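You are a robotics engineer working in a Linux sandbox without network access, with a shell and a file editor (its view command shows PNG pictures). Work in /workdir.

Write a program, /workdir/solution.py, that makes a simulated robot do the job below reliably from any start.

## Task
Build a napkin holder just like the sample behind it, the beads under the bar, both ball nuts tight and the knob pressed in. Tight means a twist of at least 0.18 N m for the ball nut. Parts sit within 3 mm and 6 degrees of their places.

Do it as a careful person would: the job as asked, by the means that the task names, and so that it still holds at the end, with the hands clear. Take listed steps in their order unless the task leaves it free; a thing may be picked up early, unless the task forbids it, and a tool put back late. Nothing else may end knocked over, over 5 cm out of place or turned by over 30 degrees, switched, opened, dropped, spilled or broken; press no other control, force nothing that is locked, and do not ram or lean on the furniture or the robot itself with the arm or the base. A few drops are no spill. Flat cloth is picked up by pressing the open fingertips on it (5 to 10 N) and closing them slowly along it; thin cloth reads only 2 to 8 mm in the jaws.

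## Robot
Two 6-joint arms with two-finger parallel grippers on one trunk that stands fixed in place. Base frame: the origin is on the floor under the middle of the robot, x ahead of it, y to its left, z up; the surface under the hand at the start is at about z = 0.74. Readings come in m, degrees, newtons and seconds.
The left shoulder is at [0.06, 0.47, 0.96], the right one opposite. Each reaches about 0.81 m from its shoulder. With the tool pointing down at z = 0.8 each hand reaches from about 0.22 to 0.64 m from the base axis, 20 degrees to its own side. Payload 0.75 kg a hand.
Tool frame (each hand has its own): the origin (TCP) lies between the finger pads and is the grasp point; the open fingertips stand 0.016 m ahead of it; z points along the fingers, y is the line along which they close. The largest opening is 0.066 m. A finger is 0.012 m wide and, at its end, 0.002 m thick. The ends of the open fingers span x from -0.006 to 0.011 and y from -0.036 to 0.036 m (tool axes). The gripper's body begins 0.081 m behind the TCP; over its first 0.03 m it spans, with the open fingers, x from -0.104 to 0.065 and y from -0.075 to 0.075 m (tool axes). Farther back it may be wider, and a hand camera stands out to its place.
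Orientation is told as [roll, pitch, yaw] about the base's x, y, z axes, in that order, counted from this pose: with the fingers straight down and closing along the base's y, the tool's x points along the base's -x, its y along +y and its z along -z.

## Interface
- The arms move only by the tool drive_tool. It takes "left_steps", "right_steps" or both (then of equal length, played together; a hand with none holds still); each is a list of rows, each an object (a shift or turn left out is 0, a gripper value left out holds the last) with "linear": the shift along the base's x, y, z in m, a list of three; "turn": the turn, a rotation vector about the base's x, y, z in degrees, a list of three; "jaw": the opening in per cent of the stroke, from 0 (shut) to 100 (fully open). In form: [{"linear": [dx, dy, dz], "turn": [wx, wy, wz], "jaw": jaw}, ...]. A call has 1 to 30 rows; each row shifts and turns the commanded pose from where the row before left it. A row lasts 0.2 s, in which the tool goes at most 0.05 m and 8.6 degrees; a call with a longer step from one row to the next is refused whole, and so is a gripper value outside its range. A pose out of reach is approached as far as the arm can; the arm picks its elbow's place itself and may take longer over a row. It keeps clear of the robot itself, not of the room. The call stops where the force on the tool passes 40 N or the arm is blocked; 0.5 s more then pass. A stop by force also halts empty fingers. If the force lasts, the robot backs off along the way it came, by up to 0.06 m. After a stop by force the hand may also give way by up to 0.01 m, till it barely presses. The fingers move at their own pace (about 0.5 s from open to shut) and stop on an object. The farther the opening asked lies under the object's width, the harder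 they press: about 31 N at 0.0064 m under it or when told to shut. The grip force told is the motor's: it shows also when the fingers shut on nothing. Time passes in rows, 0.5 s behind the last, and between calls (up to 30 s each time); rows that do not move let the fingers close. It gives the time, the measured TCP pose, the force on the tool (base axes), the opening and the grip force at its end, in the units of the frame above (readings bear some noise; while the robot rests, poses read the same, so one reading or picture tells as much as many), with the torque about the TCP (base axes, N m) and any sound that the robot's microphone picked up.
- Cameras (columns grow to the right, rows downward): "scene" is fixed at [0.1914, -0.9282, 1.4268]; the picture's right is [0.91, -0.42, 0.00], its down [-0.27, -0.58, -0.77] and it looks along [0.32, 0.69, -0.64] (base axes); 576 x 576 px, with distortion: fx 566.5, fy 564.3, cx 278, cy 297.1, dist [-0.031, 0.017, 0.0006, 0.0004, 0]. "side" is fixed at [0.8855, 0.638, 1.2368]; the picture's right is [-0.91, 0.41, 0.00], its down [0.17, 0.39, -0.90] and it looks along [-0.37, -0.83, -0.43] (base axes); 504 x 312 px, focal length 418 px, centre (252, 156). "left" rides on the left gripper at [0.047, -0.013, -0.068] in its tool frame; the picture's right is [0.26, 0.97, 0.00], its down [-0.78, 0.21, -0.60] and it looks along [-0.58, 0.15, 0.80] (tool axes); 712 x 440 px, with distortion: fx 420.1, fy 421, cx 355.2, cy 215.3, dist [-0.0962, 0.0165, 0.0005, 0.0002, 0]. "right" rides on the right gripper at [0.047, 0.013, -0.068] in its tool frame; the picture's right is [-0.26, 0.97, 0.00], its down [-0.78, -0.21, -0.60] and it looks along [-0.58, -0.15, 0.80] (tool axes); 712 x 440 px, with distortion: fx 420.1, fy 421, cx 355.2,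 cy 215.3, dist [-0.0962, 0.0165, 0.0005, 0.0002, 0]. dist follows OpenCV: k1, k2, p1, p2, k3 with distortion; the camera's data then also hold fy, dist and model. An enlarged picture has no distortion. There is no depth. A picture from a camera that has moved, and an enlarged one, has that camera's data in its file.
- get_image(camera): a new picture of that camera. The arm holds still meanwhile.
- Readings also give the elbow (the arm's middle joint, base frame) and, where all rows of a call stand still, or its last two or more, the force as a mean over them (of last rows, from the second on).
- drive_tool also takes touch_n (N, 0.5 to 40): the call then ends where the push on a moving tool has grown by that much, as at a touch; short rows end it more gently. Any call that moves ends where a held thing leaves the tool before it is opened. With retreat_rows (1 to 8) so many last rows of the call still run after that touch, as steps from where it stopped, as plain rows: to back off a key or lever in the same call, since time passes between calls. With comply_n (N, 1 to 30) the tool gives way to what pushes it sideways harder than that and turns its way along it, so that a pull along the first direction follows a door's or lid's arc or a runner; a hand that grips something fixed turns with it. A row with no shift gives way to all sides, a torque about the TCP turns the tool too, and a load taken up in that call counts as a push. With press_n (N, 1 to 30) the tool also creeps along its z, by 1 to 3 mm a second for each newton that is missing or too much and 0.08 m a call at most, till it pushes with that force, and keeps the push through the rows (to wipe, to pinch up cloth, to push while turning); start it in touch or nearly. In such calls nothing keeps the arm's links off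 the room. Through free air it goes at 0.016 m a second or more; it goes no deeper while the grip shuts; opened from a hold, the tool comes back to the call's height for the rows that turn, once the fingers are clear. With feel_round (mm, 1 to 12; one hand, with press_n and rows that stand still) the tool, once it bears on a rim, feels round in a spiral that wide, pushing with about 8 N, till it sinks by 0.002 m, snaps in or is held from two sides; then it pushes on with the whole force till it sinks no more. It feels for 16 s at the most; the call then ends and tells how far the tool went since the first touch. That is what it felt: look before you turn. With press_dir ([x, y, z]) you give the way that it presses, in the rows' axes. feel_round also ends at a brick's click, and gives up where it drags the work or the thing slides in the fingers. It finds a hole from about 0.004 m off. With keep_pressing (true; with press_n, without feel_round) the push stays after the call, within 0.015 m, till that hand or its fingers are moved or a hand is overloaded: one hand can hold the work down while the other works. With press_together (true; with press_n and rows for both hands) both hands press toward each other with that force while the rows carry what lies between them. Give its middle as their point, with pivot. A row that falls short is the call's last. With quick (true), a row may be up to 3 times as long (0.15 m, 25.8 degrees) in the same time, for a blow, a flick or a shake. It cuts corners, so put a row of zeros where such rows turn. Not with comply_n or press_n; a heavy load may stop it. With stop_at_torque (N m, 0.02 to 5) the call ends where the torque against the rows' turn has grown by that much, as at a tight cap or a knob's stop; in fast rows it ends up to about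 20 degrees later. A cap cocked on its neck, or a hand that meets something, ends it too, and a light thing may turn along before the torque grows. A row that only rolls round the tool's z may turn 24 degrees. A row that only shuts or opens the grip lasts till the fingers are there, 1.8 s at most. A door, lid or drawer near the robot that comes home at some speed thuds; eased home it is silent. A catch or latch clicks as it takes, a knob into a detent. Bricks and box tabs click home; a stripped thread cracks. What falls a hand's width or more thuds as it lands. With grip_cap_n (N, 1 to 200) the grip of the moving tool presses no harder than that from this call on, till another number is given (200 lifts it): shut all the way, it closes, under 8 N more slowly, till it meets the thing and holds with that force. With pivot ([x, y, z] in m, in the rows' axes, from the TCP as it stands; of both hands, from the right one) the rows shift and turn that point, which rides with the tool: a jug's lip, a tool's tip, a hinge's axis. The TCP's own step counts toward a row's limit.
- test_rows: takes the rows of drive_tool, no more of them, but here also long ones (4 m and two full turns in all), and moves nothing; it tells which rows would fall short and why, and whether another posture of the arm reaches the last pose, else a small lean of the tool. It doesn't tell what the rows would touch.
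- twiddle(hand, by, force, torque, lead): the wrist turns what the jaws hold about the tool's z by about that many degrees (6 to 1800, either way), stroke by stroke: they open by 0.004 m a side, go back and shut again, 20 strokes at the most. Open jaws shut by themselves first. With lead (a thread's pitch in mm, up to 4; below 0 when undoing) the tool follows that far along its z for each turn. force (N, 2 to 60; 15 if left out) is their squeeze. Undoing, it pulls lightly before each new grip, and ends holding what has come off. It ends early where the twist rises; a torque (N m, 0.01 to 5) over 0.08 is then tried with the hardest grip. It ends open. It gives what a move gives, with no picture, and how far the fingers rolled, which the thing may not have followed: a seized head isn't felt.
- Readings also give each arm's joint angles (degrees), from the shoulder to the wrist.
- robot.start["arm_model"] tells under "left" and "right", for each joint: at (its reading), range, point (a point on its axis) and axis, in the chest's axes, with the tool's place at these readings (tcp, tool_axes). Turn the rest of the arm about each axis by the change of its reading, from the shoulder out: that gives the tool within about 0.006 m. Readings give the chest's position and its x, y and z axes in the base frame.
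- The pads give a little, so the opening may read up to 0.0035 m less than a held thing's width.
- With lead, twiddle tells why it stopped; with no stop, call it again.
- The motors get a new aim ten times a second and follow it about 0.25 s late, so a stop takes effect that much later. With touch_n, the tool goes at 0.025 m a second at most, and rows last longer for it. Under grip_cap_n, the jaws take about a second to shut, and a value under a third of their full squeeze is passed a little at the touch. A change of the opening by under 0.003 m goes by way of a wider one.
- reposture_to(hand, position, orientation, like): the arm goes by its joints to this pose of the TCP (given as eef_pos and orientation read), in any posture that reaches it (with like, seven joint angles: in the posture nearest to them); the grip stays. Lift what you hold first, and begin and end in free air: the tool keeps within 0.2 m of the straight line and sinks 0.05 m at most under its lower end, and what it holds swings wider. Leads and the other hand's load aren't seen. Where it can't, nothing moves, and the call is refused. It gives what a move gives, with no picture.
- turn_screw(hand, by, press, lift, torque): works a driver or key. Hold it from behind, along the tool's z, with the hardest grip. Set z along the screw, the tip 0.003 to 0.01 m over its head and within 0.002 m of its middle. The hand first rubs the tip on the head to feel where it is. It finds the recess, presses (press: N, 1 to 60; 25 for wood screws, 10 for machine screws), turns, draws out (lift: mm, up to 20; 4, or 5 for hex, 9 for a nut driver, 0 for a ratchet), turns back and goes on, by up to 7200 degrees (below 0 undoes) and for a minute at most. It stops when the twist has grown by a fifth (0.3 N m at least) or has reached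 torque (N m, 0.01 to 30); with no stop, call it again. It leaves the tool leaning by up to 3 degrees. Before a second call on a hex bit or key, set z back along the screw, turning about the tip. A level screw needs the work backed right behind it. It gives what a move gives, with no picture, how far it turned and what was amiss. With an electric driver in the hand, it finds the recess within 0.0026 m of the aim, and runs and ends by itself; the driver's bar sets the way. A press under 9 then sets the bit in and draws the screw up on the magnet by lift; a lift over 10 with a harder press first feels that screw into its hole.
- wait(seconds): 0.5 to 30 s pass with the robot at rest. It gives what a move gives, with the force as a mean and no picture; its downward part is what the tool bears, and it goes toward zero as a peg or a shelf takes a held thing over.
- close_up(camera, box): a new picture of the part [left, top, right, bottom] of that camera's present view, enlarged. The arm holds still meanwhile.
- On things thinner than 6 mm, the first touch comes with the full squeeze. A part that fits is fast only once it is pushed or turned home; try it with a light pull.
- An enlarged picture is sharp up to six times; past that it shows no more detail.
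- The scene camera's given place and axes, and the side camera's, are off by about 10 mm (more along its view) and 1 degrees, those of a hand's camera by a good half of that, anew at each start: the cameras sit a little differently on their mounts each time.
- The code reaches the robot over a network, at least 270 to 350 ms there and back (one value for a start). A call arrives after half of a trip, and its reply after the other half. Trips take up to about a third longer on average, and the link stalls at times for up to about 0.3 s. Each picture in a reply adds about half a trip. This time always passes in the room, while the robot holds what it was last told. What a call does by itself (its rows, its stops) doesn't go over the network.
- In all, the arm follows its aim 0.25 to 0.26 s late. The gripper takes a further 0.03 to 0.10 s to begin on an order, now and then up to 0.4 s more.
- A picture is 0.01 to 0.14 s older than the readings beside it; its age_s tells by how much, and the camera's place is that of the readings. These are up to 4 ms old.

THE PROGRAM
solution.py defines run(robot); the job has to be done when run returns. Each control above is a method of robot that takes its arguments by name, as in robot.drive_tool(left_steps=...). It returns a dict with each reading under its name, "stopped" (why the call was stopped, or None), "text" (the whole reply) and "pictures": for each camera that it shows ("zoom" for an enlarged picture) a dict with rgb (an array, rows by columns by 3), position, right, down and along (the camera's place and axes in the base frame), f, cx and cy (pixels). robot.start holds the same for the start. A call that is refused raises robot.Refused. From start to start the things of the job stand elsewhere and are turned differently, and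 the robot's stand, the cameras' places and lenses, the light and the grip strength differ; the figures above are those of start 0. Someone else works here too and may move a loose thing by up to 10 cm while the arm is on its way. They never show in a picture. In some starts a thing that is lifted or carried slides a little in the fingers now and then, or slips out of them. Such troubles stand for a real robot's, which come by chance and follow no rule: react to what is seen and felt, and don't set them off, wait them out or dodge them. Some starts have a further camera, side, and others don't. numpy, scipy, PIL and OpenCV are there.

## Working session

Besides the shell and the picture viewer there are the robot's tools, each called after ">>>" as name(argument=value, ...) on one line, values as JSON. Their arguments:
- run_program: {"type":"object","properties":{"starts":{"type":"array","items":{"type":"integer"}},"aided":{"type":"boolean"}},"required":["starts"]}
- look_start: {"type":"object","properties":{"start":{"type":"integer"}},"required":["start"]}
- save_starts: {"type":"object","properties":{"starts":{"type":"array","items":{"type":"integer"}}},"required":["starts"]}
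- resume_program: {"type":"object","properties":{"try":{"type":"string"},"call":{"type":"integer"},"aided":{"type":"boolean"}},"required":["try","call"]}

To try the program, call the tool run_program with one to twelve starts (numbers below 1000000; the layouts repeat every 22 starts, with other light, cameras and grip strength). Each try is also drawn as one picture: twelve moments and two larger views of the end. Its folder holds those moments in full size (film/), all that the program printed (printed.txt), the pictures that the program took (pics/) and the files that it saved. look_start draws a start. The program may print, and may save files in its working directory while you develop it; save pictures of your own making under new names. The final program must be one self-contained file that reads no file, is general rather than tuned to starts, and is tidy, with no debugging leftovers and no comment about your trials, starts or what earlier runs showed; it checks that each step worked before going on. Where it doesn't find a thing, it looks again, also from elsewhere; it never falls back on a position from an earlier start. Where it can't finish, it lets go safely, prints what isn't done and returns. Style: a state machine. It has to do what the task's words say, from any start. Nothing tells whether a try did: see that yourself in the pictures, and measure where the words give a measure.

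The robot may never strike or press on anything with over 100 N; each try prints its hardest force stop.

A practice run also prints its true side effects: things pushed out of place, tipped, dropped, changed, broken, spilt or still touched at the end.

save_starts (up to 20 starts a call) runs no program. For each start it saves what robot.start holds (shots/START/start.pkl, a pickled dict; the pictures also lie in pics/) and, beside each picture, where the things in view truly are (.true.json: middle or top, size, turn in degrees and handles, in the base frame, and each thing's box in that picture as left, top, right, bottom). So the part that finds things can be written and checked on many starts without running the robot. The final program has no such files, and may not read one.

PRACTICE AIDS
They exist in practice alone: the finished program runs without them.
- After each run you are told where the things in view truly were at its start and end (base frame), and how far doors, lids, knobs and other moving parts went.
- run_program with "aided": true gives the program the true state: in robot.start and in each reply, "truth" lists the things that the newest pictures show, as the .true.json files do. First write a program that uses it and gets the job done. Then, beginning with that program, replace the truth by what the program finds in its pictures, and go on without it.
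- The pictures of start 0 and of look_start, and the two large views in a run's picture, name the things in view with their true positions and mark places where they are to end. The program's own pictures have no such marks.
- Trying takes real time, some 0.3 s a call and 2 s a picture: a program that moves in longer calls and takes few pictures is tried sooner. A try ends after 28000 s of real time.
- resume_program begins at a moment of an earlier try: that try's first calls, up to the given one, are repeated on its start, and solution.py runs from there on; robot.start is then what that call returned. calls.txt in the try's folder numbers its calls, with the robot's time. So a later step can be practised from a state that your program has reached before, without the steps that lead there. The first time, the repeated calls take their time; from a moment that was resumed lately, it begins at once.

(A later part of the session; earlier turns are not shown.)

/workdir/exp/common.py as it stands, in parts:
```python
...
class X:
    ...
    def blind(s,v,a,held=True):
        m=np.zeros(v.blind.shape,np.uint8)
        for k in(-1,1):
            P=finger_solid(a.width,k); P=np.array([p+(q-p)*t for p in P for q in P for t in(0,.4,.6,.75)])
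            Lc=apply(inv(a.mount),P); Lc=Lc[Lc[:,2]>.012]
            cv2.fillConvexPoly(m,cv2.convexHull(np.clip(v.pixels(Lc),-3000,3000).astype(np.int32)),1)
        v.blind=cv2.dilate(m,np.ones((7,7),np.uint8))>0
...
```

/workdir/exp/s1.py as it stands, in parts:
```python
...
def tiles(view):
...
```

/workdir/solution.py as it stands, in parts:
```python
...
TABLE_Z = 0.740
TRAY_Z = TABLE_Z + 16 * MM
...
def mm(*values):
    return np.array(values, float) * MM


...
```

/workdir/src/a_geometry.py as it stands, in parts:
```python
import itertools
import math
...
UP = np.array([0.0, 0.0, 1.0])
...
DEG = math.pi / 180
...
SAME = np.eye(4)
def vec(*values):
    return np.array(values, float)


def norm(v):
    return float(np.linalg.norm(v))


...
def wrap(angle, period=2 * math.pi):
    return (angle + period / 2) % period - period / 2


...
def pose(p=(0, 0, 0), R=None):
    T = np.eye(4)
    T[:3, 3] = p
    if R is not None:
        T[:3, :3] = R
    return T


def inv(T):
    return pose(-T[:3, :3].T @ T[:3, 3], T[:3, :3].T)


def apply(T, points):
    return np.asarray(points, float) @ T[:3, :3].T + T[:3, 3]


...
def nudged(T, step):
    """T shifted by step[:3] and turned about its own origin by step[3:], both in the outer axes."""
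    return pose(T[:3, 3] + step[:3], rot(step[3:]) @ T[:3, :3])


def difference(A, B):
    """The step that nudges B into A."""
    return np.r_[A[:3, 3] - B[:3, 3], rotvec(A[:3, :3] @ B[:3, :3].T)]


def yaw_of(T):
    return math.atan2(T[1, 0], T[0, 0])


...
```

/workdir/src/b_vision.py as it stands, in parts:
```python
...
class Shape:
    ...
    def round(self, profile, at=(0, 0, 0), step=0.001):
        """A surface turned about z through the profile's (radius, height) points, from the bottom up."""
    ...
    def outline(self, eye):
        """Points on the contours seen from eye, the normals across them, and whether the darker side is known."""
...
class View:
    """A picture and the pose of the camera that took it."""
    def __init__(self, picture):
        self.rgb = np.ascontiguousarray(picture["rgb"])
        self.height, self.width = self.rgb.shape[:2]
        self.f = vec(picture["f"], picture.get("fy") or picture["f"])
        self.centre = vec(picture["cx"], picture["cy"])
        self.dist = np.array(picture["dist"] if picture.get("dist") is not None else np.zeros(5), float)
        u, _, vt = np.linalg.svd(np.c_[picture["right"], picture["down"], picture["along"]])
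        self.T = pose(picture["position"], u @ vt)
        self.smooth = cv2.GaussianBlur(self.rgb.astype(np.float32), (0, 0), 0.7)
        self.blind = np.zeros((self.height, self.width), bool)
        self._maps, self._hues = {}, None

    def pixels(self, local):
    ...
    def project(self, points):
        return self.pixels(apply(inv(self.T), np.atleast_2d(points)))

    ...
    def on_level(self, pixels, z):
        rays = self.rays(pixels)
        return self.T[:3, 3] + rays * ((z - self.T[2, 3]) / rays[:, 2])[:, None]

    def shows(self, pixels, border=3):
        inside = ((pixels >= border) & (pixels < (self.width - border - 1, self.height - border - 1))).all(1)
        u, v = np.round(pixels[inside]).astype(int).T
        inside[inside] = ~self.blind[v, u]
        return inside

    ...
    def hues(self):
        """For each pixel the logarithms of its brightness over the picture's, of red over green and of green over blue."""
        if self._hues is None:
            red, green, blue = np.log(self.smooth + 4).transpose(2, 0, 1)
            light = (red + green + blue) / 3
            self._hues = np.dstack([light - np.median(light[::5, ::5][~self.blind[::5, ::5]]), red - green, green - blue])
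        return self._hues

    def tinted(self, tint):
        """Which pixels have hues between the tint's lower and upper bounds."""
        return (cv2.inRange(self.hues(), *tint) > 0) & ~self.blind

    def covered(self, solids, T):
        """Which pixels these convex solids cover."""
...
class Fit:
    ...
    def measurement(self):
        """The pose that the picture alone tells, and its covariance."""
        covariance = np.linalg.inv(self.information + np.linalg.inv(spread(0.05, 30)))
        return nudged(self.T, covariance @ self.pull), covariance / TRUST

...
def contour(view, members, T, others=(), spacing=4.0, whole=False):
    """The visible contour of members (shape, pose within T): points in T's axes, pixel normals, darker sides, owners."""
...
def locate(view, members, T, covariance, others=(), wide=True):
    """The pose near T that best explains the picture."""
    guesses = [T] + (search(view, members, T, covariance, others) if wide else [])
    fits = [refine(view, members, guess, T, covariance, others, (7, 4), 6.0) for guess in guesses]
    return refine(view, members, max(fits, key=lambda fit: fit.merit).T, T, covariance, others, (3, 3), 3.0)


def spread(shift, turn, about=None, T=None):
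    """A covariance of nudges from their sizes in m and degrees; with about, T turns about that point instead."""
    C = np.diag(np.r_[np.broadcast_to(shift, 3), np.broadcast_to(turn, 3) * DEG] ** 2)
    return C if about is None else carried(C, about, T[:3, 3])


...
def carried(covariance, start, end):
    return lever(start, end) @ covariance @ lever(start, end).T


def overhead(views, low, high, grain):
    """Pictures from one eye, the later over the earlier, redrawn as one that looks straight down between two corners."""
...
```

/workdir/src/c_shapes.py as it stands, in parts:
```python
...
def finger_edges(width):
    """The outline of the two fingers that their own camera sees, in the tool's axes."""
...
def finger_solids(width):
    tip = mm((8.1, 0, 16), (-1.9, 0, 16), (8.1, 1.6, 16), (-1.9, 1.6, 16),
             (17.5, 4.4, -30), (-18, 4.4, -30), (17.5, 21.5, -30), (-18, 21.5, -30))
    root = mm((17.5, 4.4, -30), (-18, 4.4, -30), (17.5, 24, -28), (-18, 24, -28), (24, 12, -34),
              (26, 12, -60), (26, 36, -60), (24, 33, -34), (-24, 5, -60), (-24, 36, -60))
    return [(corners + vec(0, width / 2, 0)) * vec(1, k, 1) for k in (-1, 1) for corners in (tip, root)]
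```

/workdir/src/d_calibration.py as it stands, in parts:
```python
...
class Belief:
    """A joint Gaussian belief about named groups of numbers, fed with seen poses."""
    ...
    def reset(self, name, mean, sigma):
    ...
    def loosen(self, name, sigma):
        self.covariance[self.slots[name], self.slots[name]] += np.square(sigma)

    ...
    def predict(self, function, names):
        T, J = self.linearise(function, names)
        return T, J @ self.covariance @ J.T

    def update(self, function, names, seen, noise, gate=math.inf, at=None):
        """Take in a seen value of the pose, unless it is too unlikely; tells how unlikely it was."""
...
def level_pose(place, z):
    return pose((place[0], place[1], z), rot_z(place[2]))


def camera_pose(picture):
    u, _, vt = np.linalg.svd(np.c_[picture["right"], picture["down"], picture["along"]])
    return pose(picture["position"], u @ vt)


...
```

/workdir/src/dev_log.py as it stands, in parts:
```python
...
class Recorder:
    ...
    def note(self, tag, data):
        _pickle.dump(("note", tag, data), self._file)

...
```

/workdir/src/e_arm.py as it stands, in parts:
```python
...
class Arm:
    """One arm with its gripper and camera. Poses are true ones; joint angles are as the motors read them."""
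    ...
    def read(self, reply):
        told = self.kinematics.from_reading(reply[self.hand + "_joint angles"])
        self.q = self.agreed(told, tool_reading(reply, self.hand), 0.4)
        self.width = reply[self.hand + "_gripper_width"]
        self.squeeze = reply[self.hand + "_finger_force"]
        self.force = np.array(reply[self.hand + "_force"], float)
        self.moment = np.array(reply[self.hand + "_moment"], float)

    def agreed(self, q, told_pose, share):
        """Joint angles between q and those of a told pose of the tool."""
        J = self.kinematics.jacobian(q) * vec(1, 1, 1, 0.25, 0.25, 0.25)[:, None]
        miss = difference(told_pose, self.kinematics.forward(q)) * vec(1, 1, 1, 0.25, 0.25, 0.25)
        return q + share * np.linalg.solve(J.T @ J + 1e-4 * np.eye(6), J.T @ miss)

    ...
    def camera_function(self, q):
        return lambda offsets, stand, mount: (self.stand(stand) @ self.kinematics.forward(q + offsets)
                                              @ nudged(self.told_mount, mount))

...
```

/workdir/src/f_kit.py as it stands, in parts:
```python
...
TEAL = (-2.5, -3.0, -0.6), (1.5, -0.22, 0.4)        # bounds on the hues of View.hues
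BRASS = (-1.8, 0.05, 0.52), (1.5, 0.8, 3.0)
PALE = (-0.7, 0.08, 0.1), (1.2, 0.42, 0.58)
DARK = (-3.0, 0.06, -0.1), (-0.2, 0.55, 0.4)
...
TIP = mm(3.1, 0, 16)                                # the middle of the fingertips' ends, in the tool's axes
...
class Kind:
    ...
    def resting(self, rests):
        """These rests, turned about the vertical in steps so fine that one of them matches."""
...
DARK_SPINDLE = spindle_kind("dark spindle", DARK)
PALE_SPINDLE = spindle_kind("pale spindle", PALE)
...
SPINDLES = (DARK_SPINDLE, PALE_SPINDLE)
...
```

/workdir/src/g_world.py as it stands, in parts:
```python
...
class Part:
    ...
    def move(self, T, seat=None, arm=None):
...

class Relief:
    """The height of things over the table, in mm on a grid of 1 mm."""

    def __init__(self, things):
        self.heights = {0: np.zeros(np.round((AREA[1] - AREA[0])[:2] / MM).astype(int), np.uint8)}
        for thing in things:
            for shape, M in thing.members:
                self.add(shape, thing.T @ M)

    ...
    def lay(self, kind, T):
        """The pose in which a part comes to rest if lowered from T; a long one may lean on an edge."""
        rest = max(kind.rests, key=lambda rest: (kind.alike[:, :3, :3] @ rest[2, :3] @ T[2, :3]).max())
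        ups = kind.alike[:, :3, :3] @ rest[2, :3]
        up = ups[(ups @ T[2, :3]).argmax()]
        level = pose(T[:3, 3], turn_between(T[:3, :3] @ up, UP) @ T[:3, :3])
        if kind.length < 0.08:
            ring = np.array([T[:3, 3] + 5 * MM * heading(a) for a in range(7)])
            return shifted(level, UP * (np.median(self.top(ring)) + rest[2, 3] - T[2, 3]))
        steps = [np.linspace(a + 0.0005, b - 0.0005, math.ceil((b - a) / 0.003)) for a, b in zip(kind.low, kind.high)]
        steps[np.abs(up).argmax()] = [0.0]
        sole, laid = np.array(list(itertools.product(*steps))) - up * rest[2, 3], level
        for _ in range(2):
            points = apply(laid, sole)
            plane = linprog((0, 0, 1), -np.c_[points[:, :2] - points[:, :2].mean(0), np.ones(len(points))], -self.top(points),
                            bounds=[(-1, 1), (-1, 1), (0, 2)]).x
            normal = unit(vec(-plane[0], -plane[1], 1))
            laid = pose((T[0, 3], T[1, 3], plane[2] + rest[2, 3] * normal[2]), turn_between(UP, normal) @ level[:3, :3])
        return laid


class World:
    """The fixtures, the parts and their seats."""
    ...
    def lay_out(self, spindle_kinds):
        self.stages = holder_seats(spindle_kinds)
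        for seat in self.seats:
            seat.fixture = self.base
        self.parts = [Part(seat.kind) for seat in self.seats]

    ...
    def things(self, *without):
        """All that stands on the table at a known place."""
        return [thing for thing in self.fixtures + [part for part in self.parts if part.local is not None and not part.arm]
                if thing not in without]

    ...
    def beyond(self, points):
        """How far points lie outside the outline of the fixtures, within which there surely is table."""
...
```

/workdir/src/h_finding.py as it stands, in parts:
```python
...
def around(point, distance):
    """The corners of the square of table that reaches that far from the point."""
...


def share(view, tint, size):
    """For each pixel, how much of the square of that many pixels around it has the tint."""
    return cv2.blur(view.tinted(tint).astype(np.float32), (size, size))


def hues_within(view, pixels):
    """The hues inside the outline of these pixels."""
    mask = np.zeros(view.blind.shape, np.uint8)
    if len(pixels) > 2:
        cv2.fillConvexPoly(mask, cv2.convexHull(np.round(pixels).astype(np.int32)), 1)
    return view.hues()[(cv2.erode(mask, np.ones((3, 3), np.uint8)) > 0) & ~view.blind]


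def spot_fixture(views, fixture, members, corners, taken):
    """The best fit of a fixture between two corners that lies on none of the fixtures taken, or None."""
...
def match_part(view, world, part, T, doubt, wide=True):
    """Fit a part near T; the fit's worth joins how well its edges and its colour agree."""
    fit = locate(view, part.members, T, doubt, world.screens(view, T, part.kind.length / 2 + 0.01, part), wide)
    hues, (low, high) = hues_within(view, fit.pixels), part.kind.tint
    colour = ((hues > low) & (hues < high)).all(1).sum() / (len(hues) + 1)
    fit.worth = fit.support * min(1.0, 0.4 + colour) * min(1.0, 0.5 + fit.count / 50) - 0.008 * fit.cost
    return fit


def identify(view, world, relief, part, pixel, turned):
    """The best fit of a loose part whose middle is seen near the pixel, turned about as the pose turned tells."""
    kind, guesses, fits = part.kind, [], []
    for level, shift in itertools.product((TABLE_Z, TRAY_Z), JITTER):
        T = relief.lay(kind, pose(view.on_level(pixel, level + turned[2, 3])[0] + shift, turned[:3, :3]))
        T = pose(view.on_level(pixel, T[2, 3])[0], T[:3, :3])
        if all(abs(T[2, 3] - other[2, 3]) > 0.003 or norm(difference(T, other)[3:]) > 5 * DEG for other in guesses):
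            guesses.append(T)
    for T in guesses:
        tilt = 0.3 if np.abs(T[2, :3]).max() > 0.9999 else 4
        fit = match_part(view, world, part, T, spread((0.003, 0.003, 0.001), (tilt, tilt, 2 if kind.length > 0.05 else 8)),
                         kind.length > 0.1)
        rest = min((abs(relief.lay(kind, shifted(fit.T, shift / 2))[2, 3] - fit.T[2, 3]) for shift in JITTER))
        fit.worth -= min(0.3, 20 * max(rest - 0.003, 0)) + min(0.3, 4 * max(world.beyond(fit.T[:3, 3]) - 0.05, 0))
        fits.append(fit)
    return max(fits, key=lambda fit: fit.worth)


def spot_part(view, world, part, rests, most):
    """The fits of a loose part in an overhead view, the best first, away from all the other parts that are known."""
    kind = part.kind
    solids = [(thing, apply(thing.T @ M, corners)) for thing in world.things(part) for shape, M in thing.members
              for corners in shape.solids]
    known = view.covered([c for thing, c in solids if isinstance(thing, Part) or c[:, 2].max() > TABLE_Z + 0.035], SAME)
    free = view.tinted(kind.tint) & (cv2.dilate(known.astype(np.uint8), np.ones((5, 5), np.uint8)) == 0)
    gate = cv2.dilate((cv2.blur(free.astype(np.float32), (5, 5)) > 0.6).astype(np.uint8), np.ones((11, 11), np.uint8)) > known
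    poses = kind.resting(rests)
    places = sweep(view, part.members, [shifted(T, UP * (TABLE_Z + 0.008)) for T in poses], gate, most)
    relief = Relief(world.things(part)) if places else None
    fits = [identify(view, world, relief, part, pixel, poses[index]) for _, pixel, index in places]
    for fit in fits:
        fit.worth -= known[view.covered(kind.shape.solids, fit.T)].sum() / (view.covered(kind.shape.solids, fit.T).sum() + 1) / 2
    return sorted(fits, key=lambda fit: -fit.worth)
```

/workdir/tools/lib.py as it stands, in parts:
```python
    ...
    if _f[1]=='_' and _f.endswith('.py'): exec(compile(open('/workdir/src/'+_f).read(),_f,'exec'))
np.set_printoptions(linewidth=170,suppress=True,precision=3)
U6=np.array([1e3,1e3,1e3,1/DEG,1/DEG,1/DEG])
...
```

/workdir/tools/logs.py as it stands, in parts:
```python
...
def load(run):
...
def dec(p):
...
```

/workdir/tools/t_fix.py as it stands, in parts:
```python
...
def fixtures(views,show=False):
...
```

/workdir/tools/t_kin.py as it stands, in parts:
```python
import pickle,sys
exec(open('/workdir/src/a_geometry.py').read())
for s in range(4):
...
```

View /workdir/view/p.png

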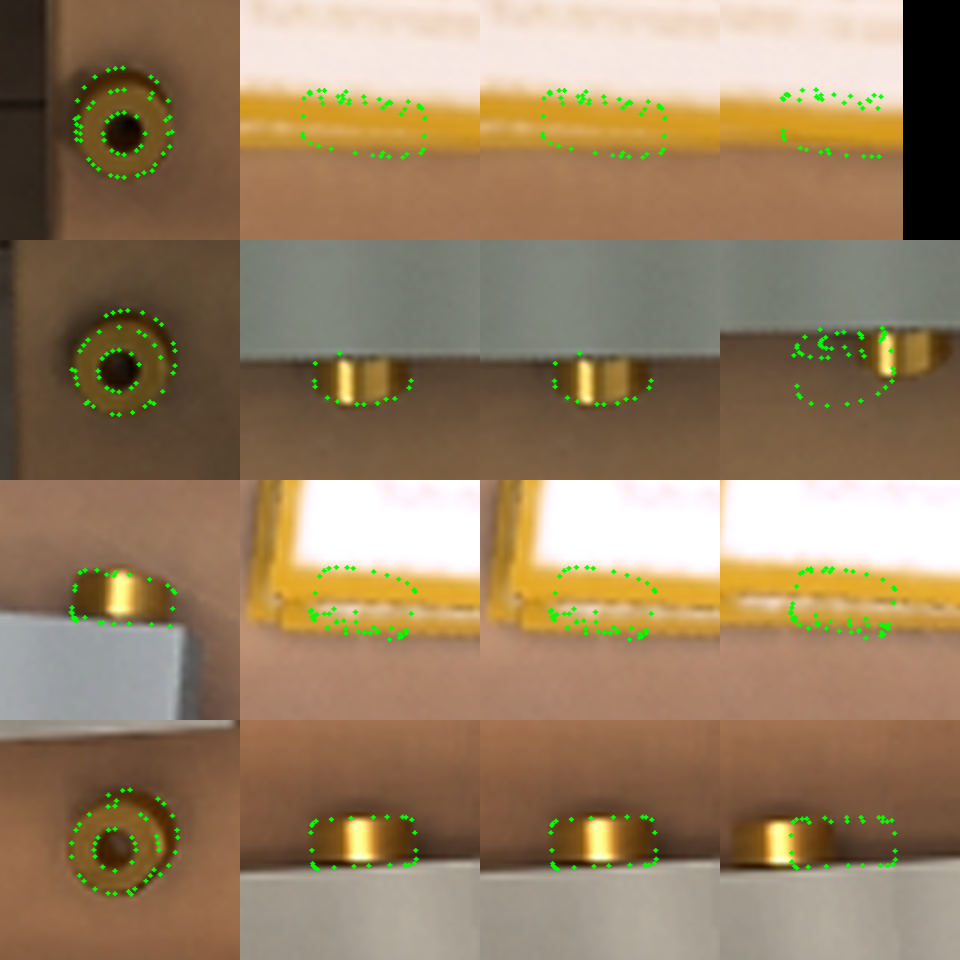

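```bash
cd /workdir; python3 - <<'E'
p='src/h_finding.py'; s=open(p).read()
s=s.replace('def spot_part(view, world, part, rests, most):','def spot_part(view, world, part, rests, most, zone):')
s=s.replace('''    """The fits of a loose part in an overhead view, the best first, away from all the other parts that are known."""''',
'''    """The fits of a loose part in an overhead view, the best first: away from all known parts, and where zone is true."""''')
s=s.replace('''    poses = kind.resting(rests)
''','''    v, u = np.mgrid[4:view.height:8, 4:view.width:8]
    gate &= np.kron(zone(view.on_level(np.c_[u.ravel(), v.ravel()], TABLE_Z + 0.01)).reshape(u.shape), np.ones((8, 8), bool))
    poses = kind.resting(rests)
''')
s=s.replace(" + min(0.3, 4 * max(world.beyond(fit.T[:3, 3]) - 0.05, 0))","")
s=s.replace('''    hues, (low, high) = hues_within(view, fit.pixels), part.kind.tint
    colour = ((hues > low) & (hues < high)).all(1).sum() / (len(hues) + 1)
''','''    inside = within(view, fit.pixels)
    colour = view.tinted(part.kind.tint)[inside].sum() / (inside.sum() + 1)
''')
s=s.replace('''def hues_within(view, pixels):
    """The hues inside the outline of these pixels."""''','''def within(view, pixels):
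    """What the view shows inside the outline of these pixels."""''')
s=s.replace('''    return view.hues()[(cv2.erode(mask, np.ones((3, 3), np.uint8)) > 0) & ~view.blind]''','''    return cv2.erode(mask, np.ones((3, 3), np.uint8)) > view.blind''')
s=s.replace('''        fit.worth -= known[view.covered(kind.shape.solids, fit.T)].sum() / (view.covered(kind.shape.solids, fit.T).sum() + 1) / 2
''','''        inside = within(view, fit.pixels)
        fit.worth -= known[inside].sum() / (inside.sum() + 1) / 2
''')
open(p,'w').write(s)
p='src/b_vision.py'; s=open(p).read()
s=s.replace('''        """Which pixels have hues between the tint's lower and upper bounds."""
        return (cv2.inRange(self.hues(), *tint) > 0) & ~self.blind
''','''        """Which pixels have hues between one of the tint's pairs of lower and upper bounds."""
        if tint not in self._maps:
            self._maps[tint] = np.any([cv2.inRange(self.hues(), *bounds) for bounds in zip(tint[::2], tint[1::2])], 0) & ~self.blind
        return self._maps[tint]
''')
open(p,'w').write(s)
p='src/f_kit.py'; s=open(p).read()
s=s.replace("BRASS = (-1.8, 0.05, 0.52), (1.5, 0.8, 3.0)","BRASS = (-1.8, 0.05, 0.52), (1.5, 0.8, 3.0), (0.5, -0.05, 0.28), (2.0, 0.25, 3.0)")
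open(p,'w').write(s)
E
cat > src/i_eyes.py <<'E'


# ---------------------------------------------------------------- looking

WORK = vec(0.17, -0.78, TABLE_Z), vec(0.85, 0.5, TRAY_Z)     # where the arms can get at things
SURE, LIKELY = 0.8, 0.5                                      # the worth of a fit beyond doubt, and of one worth a closer look


class Trouble(Exception):
    """Something is not as it should be; the job has to get its bearings again."""


class Eyes:
    """Takes the pictures and keeps the belief and the world in step with them."""

    def __init__(self, robot, belief, world):
        self.robot, self.belief, self.world = robot, belief, world
        self.told_scene = camera_pose(robot.start["pictures"]["scene"])
        belief.reset("scene", np.zeros(6), np.r_[0.01, 0.01, 0.015, vec(1, 1, 1) * DEG])
        self.refuted = []

    def scene_camera(self, error):
        return nudged(self.told_scene, error)

    def scene_views(self, corners=None):
        """The scene camera's picture, followed by enlargements that cover the table between two corners."""
        views = [View(self.robot.get_image(camera="scene")["pictures"]["scene"])]
        whole = views[0]
        whole.T = self.scene_camera(self.belief["scene"])
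        if corners is not None:
            x, y = np.meshgrid(*(np.arange(corners[0][i], corners[1][i], 0.02) for i in (0, 1)))
            for box in tiles(whole, whole.project(np.c_[x.ravel(), y.ravel(), np.full(x.size, TRAY_Z)])):
                views.append(View(self.robot.close_up(camera="scene", box=box)["pictures"]["zoom"]))
                views[-1].T = whole.T @ inv(self.told_scene) @ views[-1].T
        return views

    def sighting(self, fixture, assumed, camera, names):
        """The pose at which the fixture appears to a camera that is assumed to stand at a given pose."""
        return (lambda *values: assumed @ inv(camera(*values[:-1])) @ level_pose(values[-1], fixture.level)), names + [fixture.name]

    def place_anew(self, fixture, fit, assumed, camera, names):
        self.belief.reset(fixture.name, vec(*fit.T[:2, 3], yaw_of(fit.T)), vec(0.05, 0.05, 0.2))
        seen, noise = fit.measurement()
        self.belief.update(*self.sighting(fixture, assumed, camera, names), seen, noise + spread(0.0005, 0.1))

    def find_fixture(self, fixture, views, camera, names, corners=WORK):
        """Search the views for a fixture, whatever was known of its place; tells whether it was found."""
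        world = self.world
        seats = world.stores if fixture is world.rack else [seat for seat in world.seats if seat.fixture is fixture and seat.done]
        taken = [other for other in world.fixtures if other is not fixture and other.name in self.belief.slots]
        fit = spot_fixture(views, fixture, fixture.members + [(seat.kind.shape, seat.local) for seat in seats], corners, taken)
        if fit:
            self.place_anew(fixture, fit, views[0].T, camera, names)
        return fit is not None

    def hand_view(self, arm, picture=None):
        picture = picture or self.robot.get_image(camera=arm.hand)["pictures"][arm.hand]
        arm.q = arm.agreed(arm.q, camera_pose(picture) @ inv(arm.told_mount), 0.5)
        view = View(picture)
        view.T = arm.mount
        view.blind = cv2.dilate(view.covered(finger_solids(arm.width), SAME).astype(np.uint8), np.ones((7, 7), np.uint8)) > 0
        view.T = arm.T @ arm.mount
        return view

    def learn_mount(self, arm, picture=None):
        """Tell from the outline of the fingers how the camera sits on the hand; tells whether they were made out."""
        view = View(picture or self.robot.get_image(camera=arm.hand)["pictures"][arm.hand])
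        assumed = view.T = arm.mount
        fit = locate(view, [(finger_edges(arm.width), SAME)], SAME, spread(0.007, 0.6, assumed[:3, 3], SAME))
        log("mount", arm.hand, fit.support, fit.count)  #dbg
        if fit.support > 0.5:
            seen, noise = fit.measurement()
            self.belief.update(lambda error: assumed @ inv(nudged(arm.told_mount, error)), arm.names[2:], seen,
                               noise + spread(0.0004, 0.25))
        return fit.support > 0.5

    def look(self, arm):
        """Take a picture with the hand's camera and learn from the fixtures in it; view.marks lists those made out."""
        view = self.hand_view(arm)
        camera, view.marks = arm.camera_function(arm.q), []
        report = []  #dbg
        for fixture in self.world.fixtures[:3]:
            self.belief.loosen(fixture.name, fixture.loose)
            function, names = self.sighting(fixture, view.T, camera, arm.names)
            T, doubt = self.belief.predict(function, names)
            screens = self.world.screens(view, T, 0.2, fixture)
            if len(contour(view, fixture.members, T, screens)[0]) < 70:
                continue
            floor = spread(0.0002, 0.04, view.T[:3, 3], T)
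            doubt = doubt * 2 + floor * 4
            fit = locate(view, fixture.members, T, doubt, screens, np.trace(doubt[:3, :3]) > 0.003 ** 2)
            if fit.support < 0.7:
                shifted_fit = locate(view, fixture.members, T, doubt + spread((0.012, 0.012, 1e-4), (0.01, 0.01, 5)), screens)
                if shifted_fit.support > max(fit.support + 0.12, 0.65) and shifted_fit.count > 100:
                    fit = shifted_fit
                    self.belief.loosen(fixture.name, vec(0.02, 0.02, 0.15))
                    report.append("shifted")  #dbg
            seen, noise = fit.measurement()
            surprise = -1  #dbg
            if fit.support > 0.55:
                surprise = self.belief.update(function, names, seen, noise + floor, 30)
                if surprise > 30 and fit.support > 0.7:
                    self.belief.loosen(fixture.name, vec(0.005, 0.005, 0.05))
                    surprise = self.belief.update(function, names, seen, noise + floor, 60)
                    report.append("loosened")  #dbg
                if surprise < 60:
                    view.marks.append(fixture)
                view.T = arm.T @ arm.mount
            report.append("%s %.2f/%d/%.0f" % (fixture.name, fit.support, fit.count, surprise))  #dbg
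        log("look", arm.hand, *report)  #dbg
        note_view(self, arm, view)  #dbg
        return view

    def check_hold(self, view, arm):
        """Measure how the held part sits in the fingers; tells whether it could be made out."""
        part = arm.held
        pad = apply(arm.T, TIP - mm(0, 0, 3))
        fits = []
        for shift, turn in ((0.001, 2.0), (0.004, 9.0)):
            axes = np.kron(np.eye(2), arm.T[:3, :3])
            doubt = carried(axes @ spread((shift, 0.0004, shift), (0.7, turn, 0.7)) @ axes.T, pad, part.T[:3, 3])
            fits.append(locate(view, part.members, part.T, doubt, (), shift > 0.002))
            if fits[0].support > 0.8:
                break
        fit = fits[-1] if fits[-1].support > fits[0].support + 0.08 else fits[0]
        log("hold", part.kind.name, [(round(f.support, 2), f.count) for f in fits], difference(inv(arm.T) @ fit.T, part.local) * U6)  #dbg
        if fit.support > 0.5:
            part.move(fit.T, arm=arm)
        note_part(part)  #dbg
        return fit.support > 0.5

    def search(self, view, part, zone):
        """The best fit of a loose part in an overhead view, among all the ways in which it can lie."""
        kind, best = part.kind, None
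        for rests in (kind.rests[:1], kind.rests[1:]) if kind.length > 0.05 else (kind.rests,):
            if rests and (best is None or best.worth < SURE):
                best = max(spot_part(view, self.world, part, rests, 4, zone) + [best] * bool(best), key=lambda fit: fit.worth, default=None)
        return best

    def refind(self, view, part, reach):
        """Find a part in a hand's picture, within reach of where it was thought to be; tells whether it is there."""
        T, world = part.T, self.world
        fit = match_part(view, world, part, T, spread((0.002, 0.002, 0.0015 if part.seat else 0.0006), (1.5, 1.5, 2)))
        log("refind", part.kind.name, "%.2f %.2f/%d" % (fit.worth, fit.support, fit.count), difference(fit.T, T) * U6)  #dbg
        seated = part.seat is not None and fit.worth > LIKELY
        if not seated and (fit.worth < SURE or part.kind.length > 0.1):
            flat = overhead([view], *around(T[:3, 3], reach + part.kind.length / 2 + 0.01), 0.001)
            rough = self.search(flat, part, lambda points: np.linalg.norm((points - T[:3, 3])[:, :2], axis=1) < reach)
            if rough:
                turned = pose(UP * nearest_rest(part.kind, rough.T)[0][2, 3], rough.T[:3, :3])
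                other = identify(view, world, Relief(world.things(part)), part, view.project(rough.T[:3, 3]), turned)
                log("  other", "%.2f %.2f %.2f/%d" % (rough.worth, other.worth, other.support, other.count), difference(other.T, T) * U6)  #dbg
                fit = other if other.worth > fit.worth + 0.02 else fit
        if fit.worth > LIKELY:
            part.move(fit.T, part.seat if seated else None)
        note_part(part)  #dbg
        return fit.worth > LIKELY

    def find_parts(self, views, parts, margin, corners=WORK):
        """Look for these parts in the rack, and loose up to margin outside the fixtures' outline."""
        world = self.world
        flat = overhead(views, *corners, 0.001)
        self.find_stored(flat, parts)
        for part in sorted(parts, key=lambda part: -part.kind.length):
            def zone(points):
                allowed = world.beyond(points) < margin
                for kind, place in self.refuted:
                    allowed &= kind is not part.kind or np.linalg.norm((points - place)[:, :2], axis=1) > 0.015
                return allowed
            if part.local is None:
                fit = self.search(flat, part, zone)
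                log("search", part.kind.name, fit and (round(fit.worth, 2), fit.T[:3, 3] * 1e3, fit.T[2, :3]))  #dbg
                if fit and fit.worth > (0.72 if part.kind.tint in (PALE, DARK) else LIKELY):
                    part.move(fit.T)

    def find_stored(self, view, parts):
        for seat in self.world.stores:
            kinds = SPINDLES if seat.kind in SPINDLES else [seat.kind]
            missing = [part for part in parts if part.local is None and part.kind in kinds]
            if missing and not seat.part:
                fits = {part.kind: match_part(view, self.world, part, seat.T, spread(0.001, 0.5), False) for part in missing}
                fit = next(iter(fits.values()))
                if fit.support > 0.62 and fit.count > 20:
                    light, _, yellow = np.median(view.hues()[within(view, fit.pixels)], 0)
                    wood = np.median(view.hues()[::5, ::5, 2][~view.blind[::5, ::5]])
                    kind = seat.kind if len(kinds) == 1 else SPINDLES[int(light + 3 * (yellow - wood) > -0.45)]
                    log("stored", kind.name, "%.2f %.2f" % (fit.support, light + 3 * (yellow - wood)))  #dbg
                    for part in [part for part in missing if part.kind is kind][:1]:
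                        part.move(seat.T, seat)
E
python3 - <<'E'
p='/workdir/src/h_finding.py'; s=open(p).read()
s=s.replace('''def share(view''','''def tiles(view, pixels):
    """Boxes, each a third of the view across, that between them cover these pixels."""
    size = vec(view.width, view.height) // 3
    last = vec(view.width, view.height) - size
    pixels = pixels[view.shows(pixels)]
    corners = np.array(list(itertools.product(*(np.linspace(0, end, 33).round() for end in last))))
    low, high = corners + 10 * (corners > 0), corners + size - 10 * (corners < last)
    inside = ((pixels > low[:, None]) & (pixels < high[:, None])).all(2)
    left, weight, boxes = inside.any(0), 1 / inside.sum(0).clip(1) ** 2, []
    while left.any():
        best = (inside[:, left] @ weight[left]).argmax()
        left &= ~inside[best]
        boxes.append([int(edge) for edge in (*corners[best], *(corners[best] + size))])
    return boxes


def share(view''',1)
s=s.replace('''        T = relief.lay(kind, pose(view.on_level(pixel, level + turned[2, 3])[0] + shift, turned[:3, :3]))''','''        T = relief.lay(kind, pose(view.on_level(pixel, level + turned[2, 3])[0] + shift, turned[:3, :3]))''')
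open(p,'w').write(s)
p='/workdir/src/g_world.py'; s=open(p).read()
s=s.replace('''        rest = max(kind.rests, key=lambda rest: (kind.alike[:, :3, :3] @ rest[2, :3] @ T[2, :3]).max())
        ups = kind.alike[:, :3, :3] @ rest[2, :3]
        up = ups[(ups @ T[2, :3]).argmax()]
''','''        rest, up = nearest_rest(kind, T)
''')
s=s.replace('''class Relief:''','''def nearest_rest(kind, T):
    """The way of lying that is nearest to the pose, and the direction in the part that would then point up."""
    options = [(rest, up) for rest in kind.rests for up in kind.alike[:, :3, :3] @ rest[2, :3]]
    return max(options, key=lambda option: option[1] @ T[2, :3])


class Relief:''')
open(p,'w').write(s)
p='/workdir/src/b_vision.py'; s=open(p).read()
s=s.replace('''        self.smooth = cv2.GaussianBlur(self.rgb.astype(np.float32), (0, 0), 0.7)
''','')
s=s.replace('''        self._maps, self._hues = {}, None
''','''        self.marks, self._maps, self._hues = [], {}, None

    @functools.cached_property
    def smooth(self):
        return cv2.GaussianBlur(self.rgb.astype(np.float32), (0, 0), 0.7)
''')
open(p,'w').write(s)
p='/workdir/src/a_geometry.py'; s=open(p).read()
s=s.replace('import itertools','import functools\nimport itertools'); open(p,'w').write(s)
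E
cat >> src/dev_log.py <<'E'


U6 = np.array([1e3, 1e3, 1e3, 1 / DEG, 1 / DEG, 1 / DEG])
np.set_printoptions(linewidth=200, suppress=True, precision=2)
_LOG = {"file": None, "robot": None}


def log(*a):
    r = _LOG["robot"]
    a = [round(x, 3) if isinstance(x, (float, np.floating)) else x for x in a]
    print("[%d]" % (r.count if r else 0), *a, file=_LOG["file"], flush=True)


def note_view(eyes, arm, view):
    if _LOG["robot"]:
        _LOG["robot"].note("view", (arm.hand, view.T, arm.T, arm.width, [(f.name, f.T) for f in eyes.world.fixtures],
                                    [(p.kind.name, p.T) for p in eyes.world.parts if p.local is not None]))


def note_part(part):
    if _LOG["robot"] and part.local is not None:
        _LOG["robot"].note("part", (part.kind.name, part.T))


def record(robot):
    _LOG["file"] = open("out.txt", "w")
    _LOG["robot"] = Recorder(robot)
    return _LOG["robot"]
E
cd tools; python3 - <<'E'
p='lib.py'; s=open(p).read()
s=s.replace("np.set_printoptions(linewidth=170,suppress=True,precision=3)","exec(open('/workdir/src/dev_log.py').read())")
open(p,'w').write(s)
E
cat > t_replay.py <<'E'
from lib import *
from truth import things
class Replay:
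    def __init__(s,run):
        s.L=load(run); s.start=dict(s.L[0][2]); s.start['pictures']={c:dec(p) for c,p in s.start['pictures'].items()}
        s.zooms=[r for n,k,r in s.L if n=='close_up']; s.scene=[r for n,k,r in s.L if n=='get_image' and k['camera']=='scene'][0]; s.next=None
    def get_image(s,camera): r=s.scene if camera=='scene' else s.next; return {'pictures':{camera:dec(r['pictures'][camera])}}
def setup(s,nviews=4):
    rb=Replay(f'014_start{s}'); B=Belief(); arms={h:Arm(rb,B,h) for h in('left','right')}; W=World(B); E=Eyes(rb,B,W)
    W.lay_out([DARK_SPINDLE,PALE_SPINDLE,PALE_SPINDLE,DARK_SPINDLE]*2)
    for a in arms.values(): E.learn_mount(a,rb.start['pictures'][a.hand])
    views=E.scene_views()
    for fx in (W.sample,W.rack,W.tray,W.base):
        views[0].T=E.scene_camera(B['scene']); assert E.find_fixture(fx,views,E.scene_camera,['scene']),fx.name
    n={'left':0,'right':0}
    for name,kw,r in rb.L:
        if name=='drive_tool': [a.read(r) for a in arms.values()]
        if name=='get_image' and kw['camera']!='scene':
            n[kw['camera']]+=1
            if n[kw['camera']]<=nviews: rb.next=r; E.look(arms[kw['camera']])
    views+=[View(dec(r['pictures']['zoom'])) for r in rb.zooms]
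    for v in views: v.T=E.scene_camera(B['scene'])
    E.find_parts(views,W.parts,.07)
    return W,E,arms
if __name__=='__main__':
  for s in map(int,sys.argv[1:]):
    t=time.time(); W,E,arms=setup(s); tr=things(s)
    b=[t for t in tr if t['name']=='holder base'][0]; print(s,'base err',(W.base.T[:2,3]-b['centre'][:2])*1e3,'%.1f'%(wrap(yaw_of(W.base.T)-b['yaw']*DEG)/DEG),'missing',[p.kind.name for p in W.parts if p.local is None],
      'errs',*[int(min(norm(p.T[:3,3]-t['centre']) for p in W.parts if p.local is not None and (p.kind.name in t['name']))*1e3) for t in tr if t is not b],'%.0fs'%(time.time()-t))
E
python3 t_replay.py 3 | cut -c1-150; (python3 t_replay.py 11 12 13 14 15 >/tmp/a.txt & python3 t_replay.py 16 17 18 19 20 21 > /tmp/b.txt; wait); grep -h 'base err' /tmp/a.txt /tmp/b.txt; cat /tmp/a.txt /tmp/b.txt | grep -E 'shifted|loosened|/-1' | head -20;  cat /tmp/a.txt /tmp/b.txt | grep stored | awk '{print $3,$6}' | sort -k2 -n | awk '{a[$1]=a[$1]" "$2} END{for(k in a)print k,a[k]}' | cut -c1-400
```

```text
[0] mount left 0.944 323
[0] mount right 0.99 326
[0] look right base 0.97/371/4 rack 0.74/282/2
[0] look right base 0.92/253/2 rack 0.96/191/3
[0] look right base 0.97/399/2 rack 0.90/120/5
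[0] look right base 0.91/194/0 tray 0.93/89/7
[0] look left base 0.92/329/2 rack 0.90/206/2
[0] look left base 0.92/293/1 rack 0.76/291/2
[0] look left base 0.97/233/2 rack 0.76/334/2
[0] look left rack 0.99/99/0
[0] stored pale spindle 0.80 0.03
[0] stored dark spindle 0.91 -0.90
[0] stored dark spindle 0.81 -0.92
[0] stored pale spindle 0.84 -0.00
[0] stored dark spindle 0.87 -0.96
[0] stored pale spindle 0.81 -0.01
[0] stored pale spindle 0.81 0.00
[0] stored dark spindle 0.80 -0.82
[0] stored name plate 0.90 0.45
[0] search bar (np.float64(0.92), array([ 582.04, -448.15,  761.7 ]), array([ 0.01, -0.  ,  1.  ]))
[0] search rail (np.float64(0.97), array([ 429.39, -355.43,  761.72]), array([0., 0., 1.]))
[0] search rail (np.float64(0.96), array([ 322.85, -380.37,  745.77]), array([ 0., -0.,  1.]))
[0] search knob (np.float64(0.93), array([ 379.55, -418.88,  755.95]), array([-0., -0.,  1.]))
[0] search ball nut (np.float64(1.0), array([ 389.79, -349.84,  768.44]), array([-0., -0.,  1.]))
[0] search ball nut (np.float64(0.99), array([ 383.08, -476.81,  768.54]), array([ 0., -0.,  1.]))
[0] search bead (np.float64(0.82), array([408.65, 138.3 , 761.94]), array([-0., -0.,  1.]))
[0] search bead (np.float64(0.81), array([422.92, 209.61, 761.93]), array([-0., -0.,  1.]))
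[0] search collar (np.float64(0.93), array([325.61, 256.89, 744.05]), array([-0., -0.,  1.]))
[0] search collar (np.float64(0.66), array([549.59, -15.87, 747.99]), array([-0.,  1., -0.]))
3 base err [-2.32 -0.19] -0.4 missing [] errs 2 2 2 2 2 2 2 1 1 2 2 2 2 2 2 10s
11 base err [-0.75  0.44] 0.0 missing [] errs 1 1 3 1 0 1 0 1 0 1 0 1 2 1 1 9s
12 base err [-3.16 -0.13] -0.3 missing [] errs 2 3 3 4 3 3 4 3 3 3 3 3 3 2 3 9s
13 base err [-0.06  0.77] 0.6 missing [] errs 2 1 2 1 1 1 1 1 1 1 1 1 2 2 1 12s
14 base err [-1.73  0.76] 0.2 missing [] errs 2 2 2 2 2 2 2 3 2 2 2 2 1 1 1 10s
15 base err [-2.33 -0.23] -0.5 missing [] errs 1 1 3 2 2 3 2 2 2 2 2 3 3 4 1 11s
16 base err [ 3.48 -0.55] -0.6 missing [] errs 5 4 3 3 4 3 3 3 4 3 4 3 3 10 4 12s
17 base err [-0.95  0.65] -0.4 missing [] errs 0 1 1 1 1 1 2 2 1 1 1 1 0 0 1 9s
18 base err [-1.98  0.77] -0.4 missing [] errs 1 1 3 2 2 3 3 2 3 2 2 2 3 3 1 10s
19 base err [-3.46 -6.45] -0.2 missing [] errs 4 3 7 6 6 6 4 5 6 6 4 5 7 7 3 10s
20 base err [-1.3  -2.57] -0.8 missing [] errs 3 2 4 2 2 1 1 1 2 1 2 1 1 3 5 11s
21 base err [-3.16 -0.18] -0.2 missing [] errs 1 2 4 3 2 4 2 3 2 3 2 3 3 4 3 10s
[0] look right base 0.98/563/0 rack 0.54/201/-1
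dark  -1.21 -1.15 -1.11 -1.04 -1.04 -0.99 -0.96 -0.95 -0.92 -0.90 -0.89 -0.89 -0.88 -0.86 -0.86 -0.85 -0.85 -0.84 -0.84 -0.84 -0.81 -0.81 -0.80 -0.78 -0.75 -0.75 -0.75 -0.75 -0.70 -0.70 -0.68 -0.66 -0.62 -0.60 -0.60 -0.59 -0.58 -0.58 -0.57 -0.55 -0.54 -0.51 -0.50 -0.46
name  0.16 0.25 0.36 0.41 0.45 0.53 0.58 0.60 0.62 0.66 0.70
pale  -0.03 -0.02 -0.00 0.03 0.10 0.11 0.11 0.11 0.12 0.13 0.14 0.15 0.16 0.19 0.19 0.20 0.22 0.23 0.25 0.27 0.28 0.28 0.30 0.30 0.32 0.32 0.33 0.33 0.34 0.36 0.36 0.36 0.37 0.37 0.37 0.37 0.38 0.38 0.40 0.41 0.43 0.45 0.45 0.52
```

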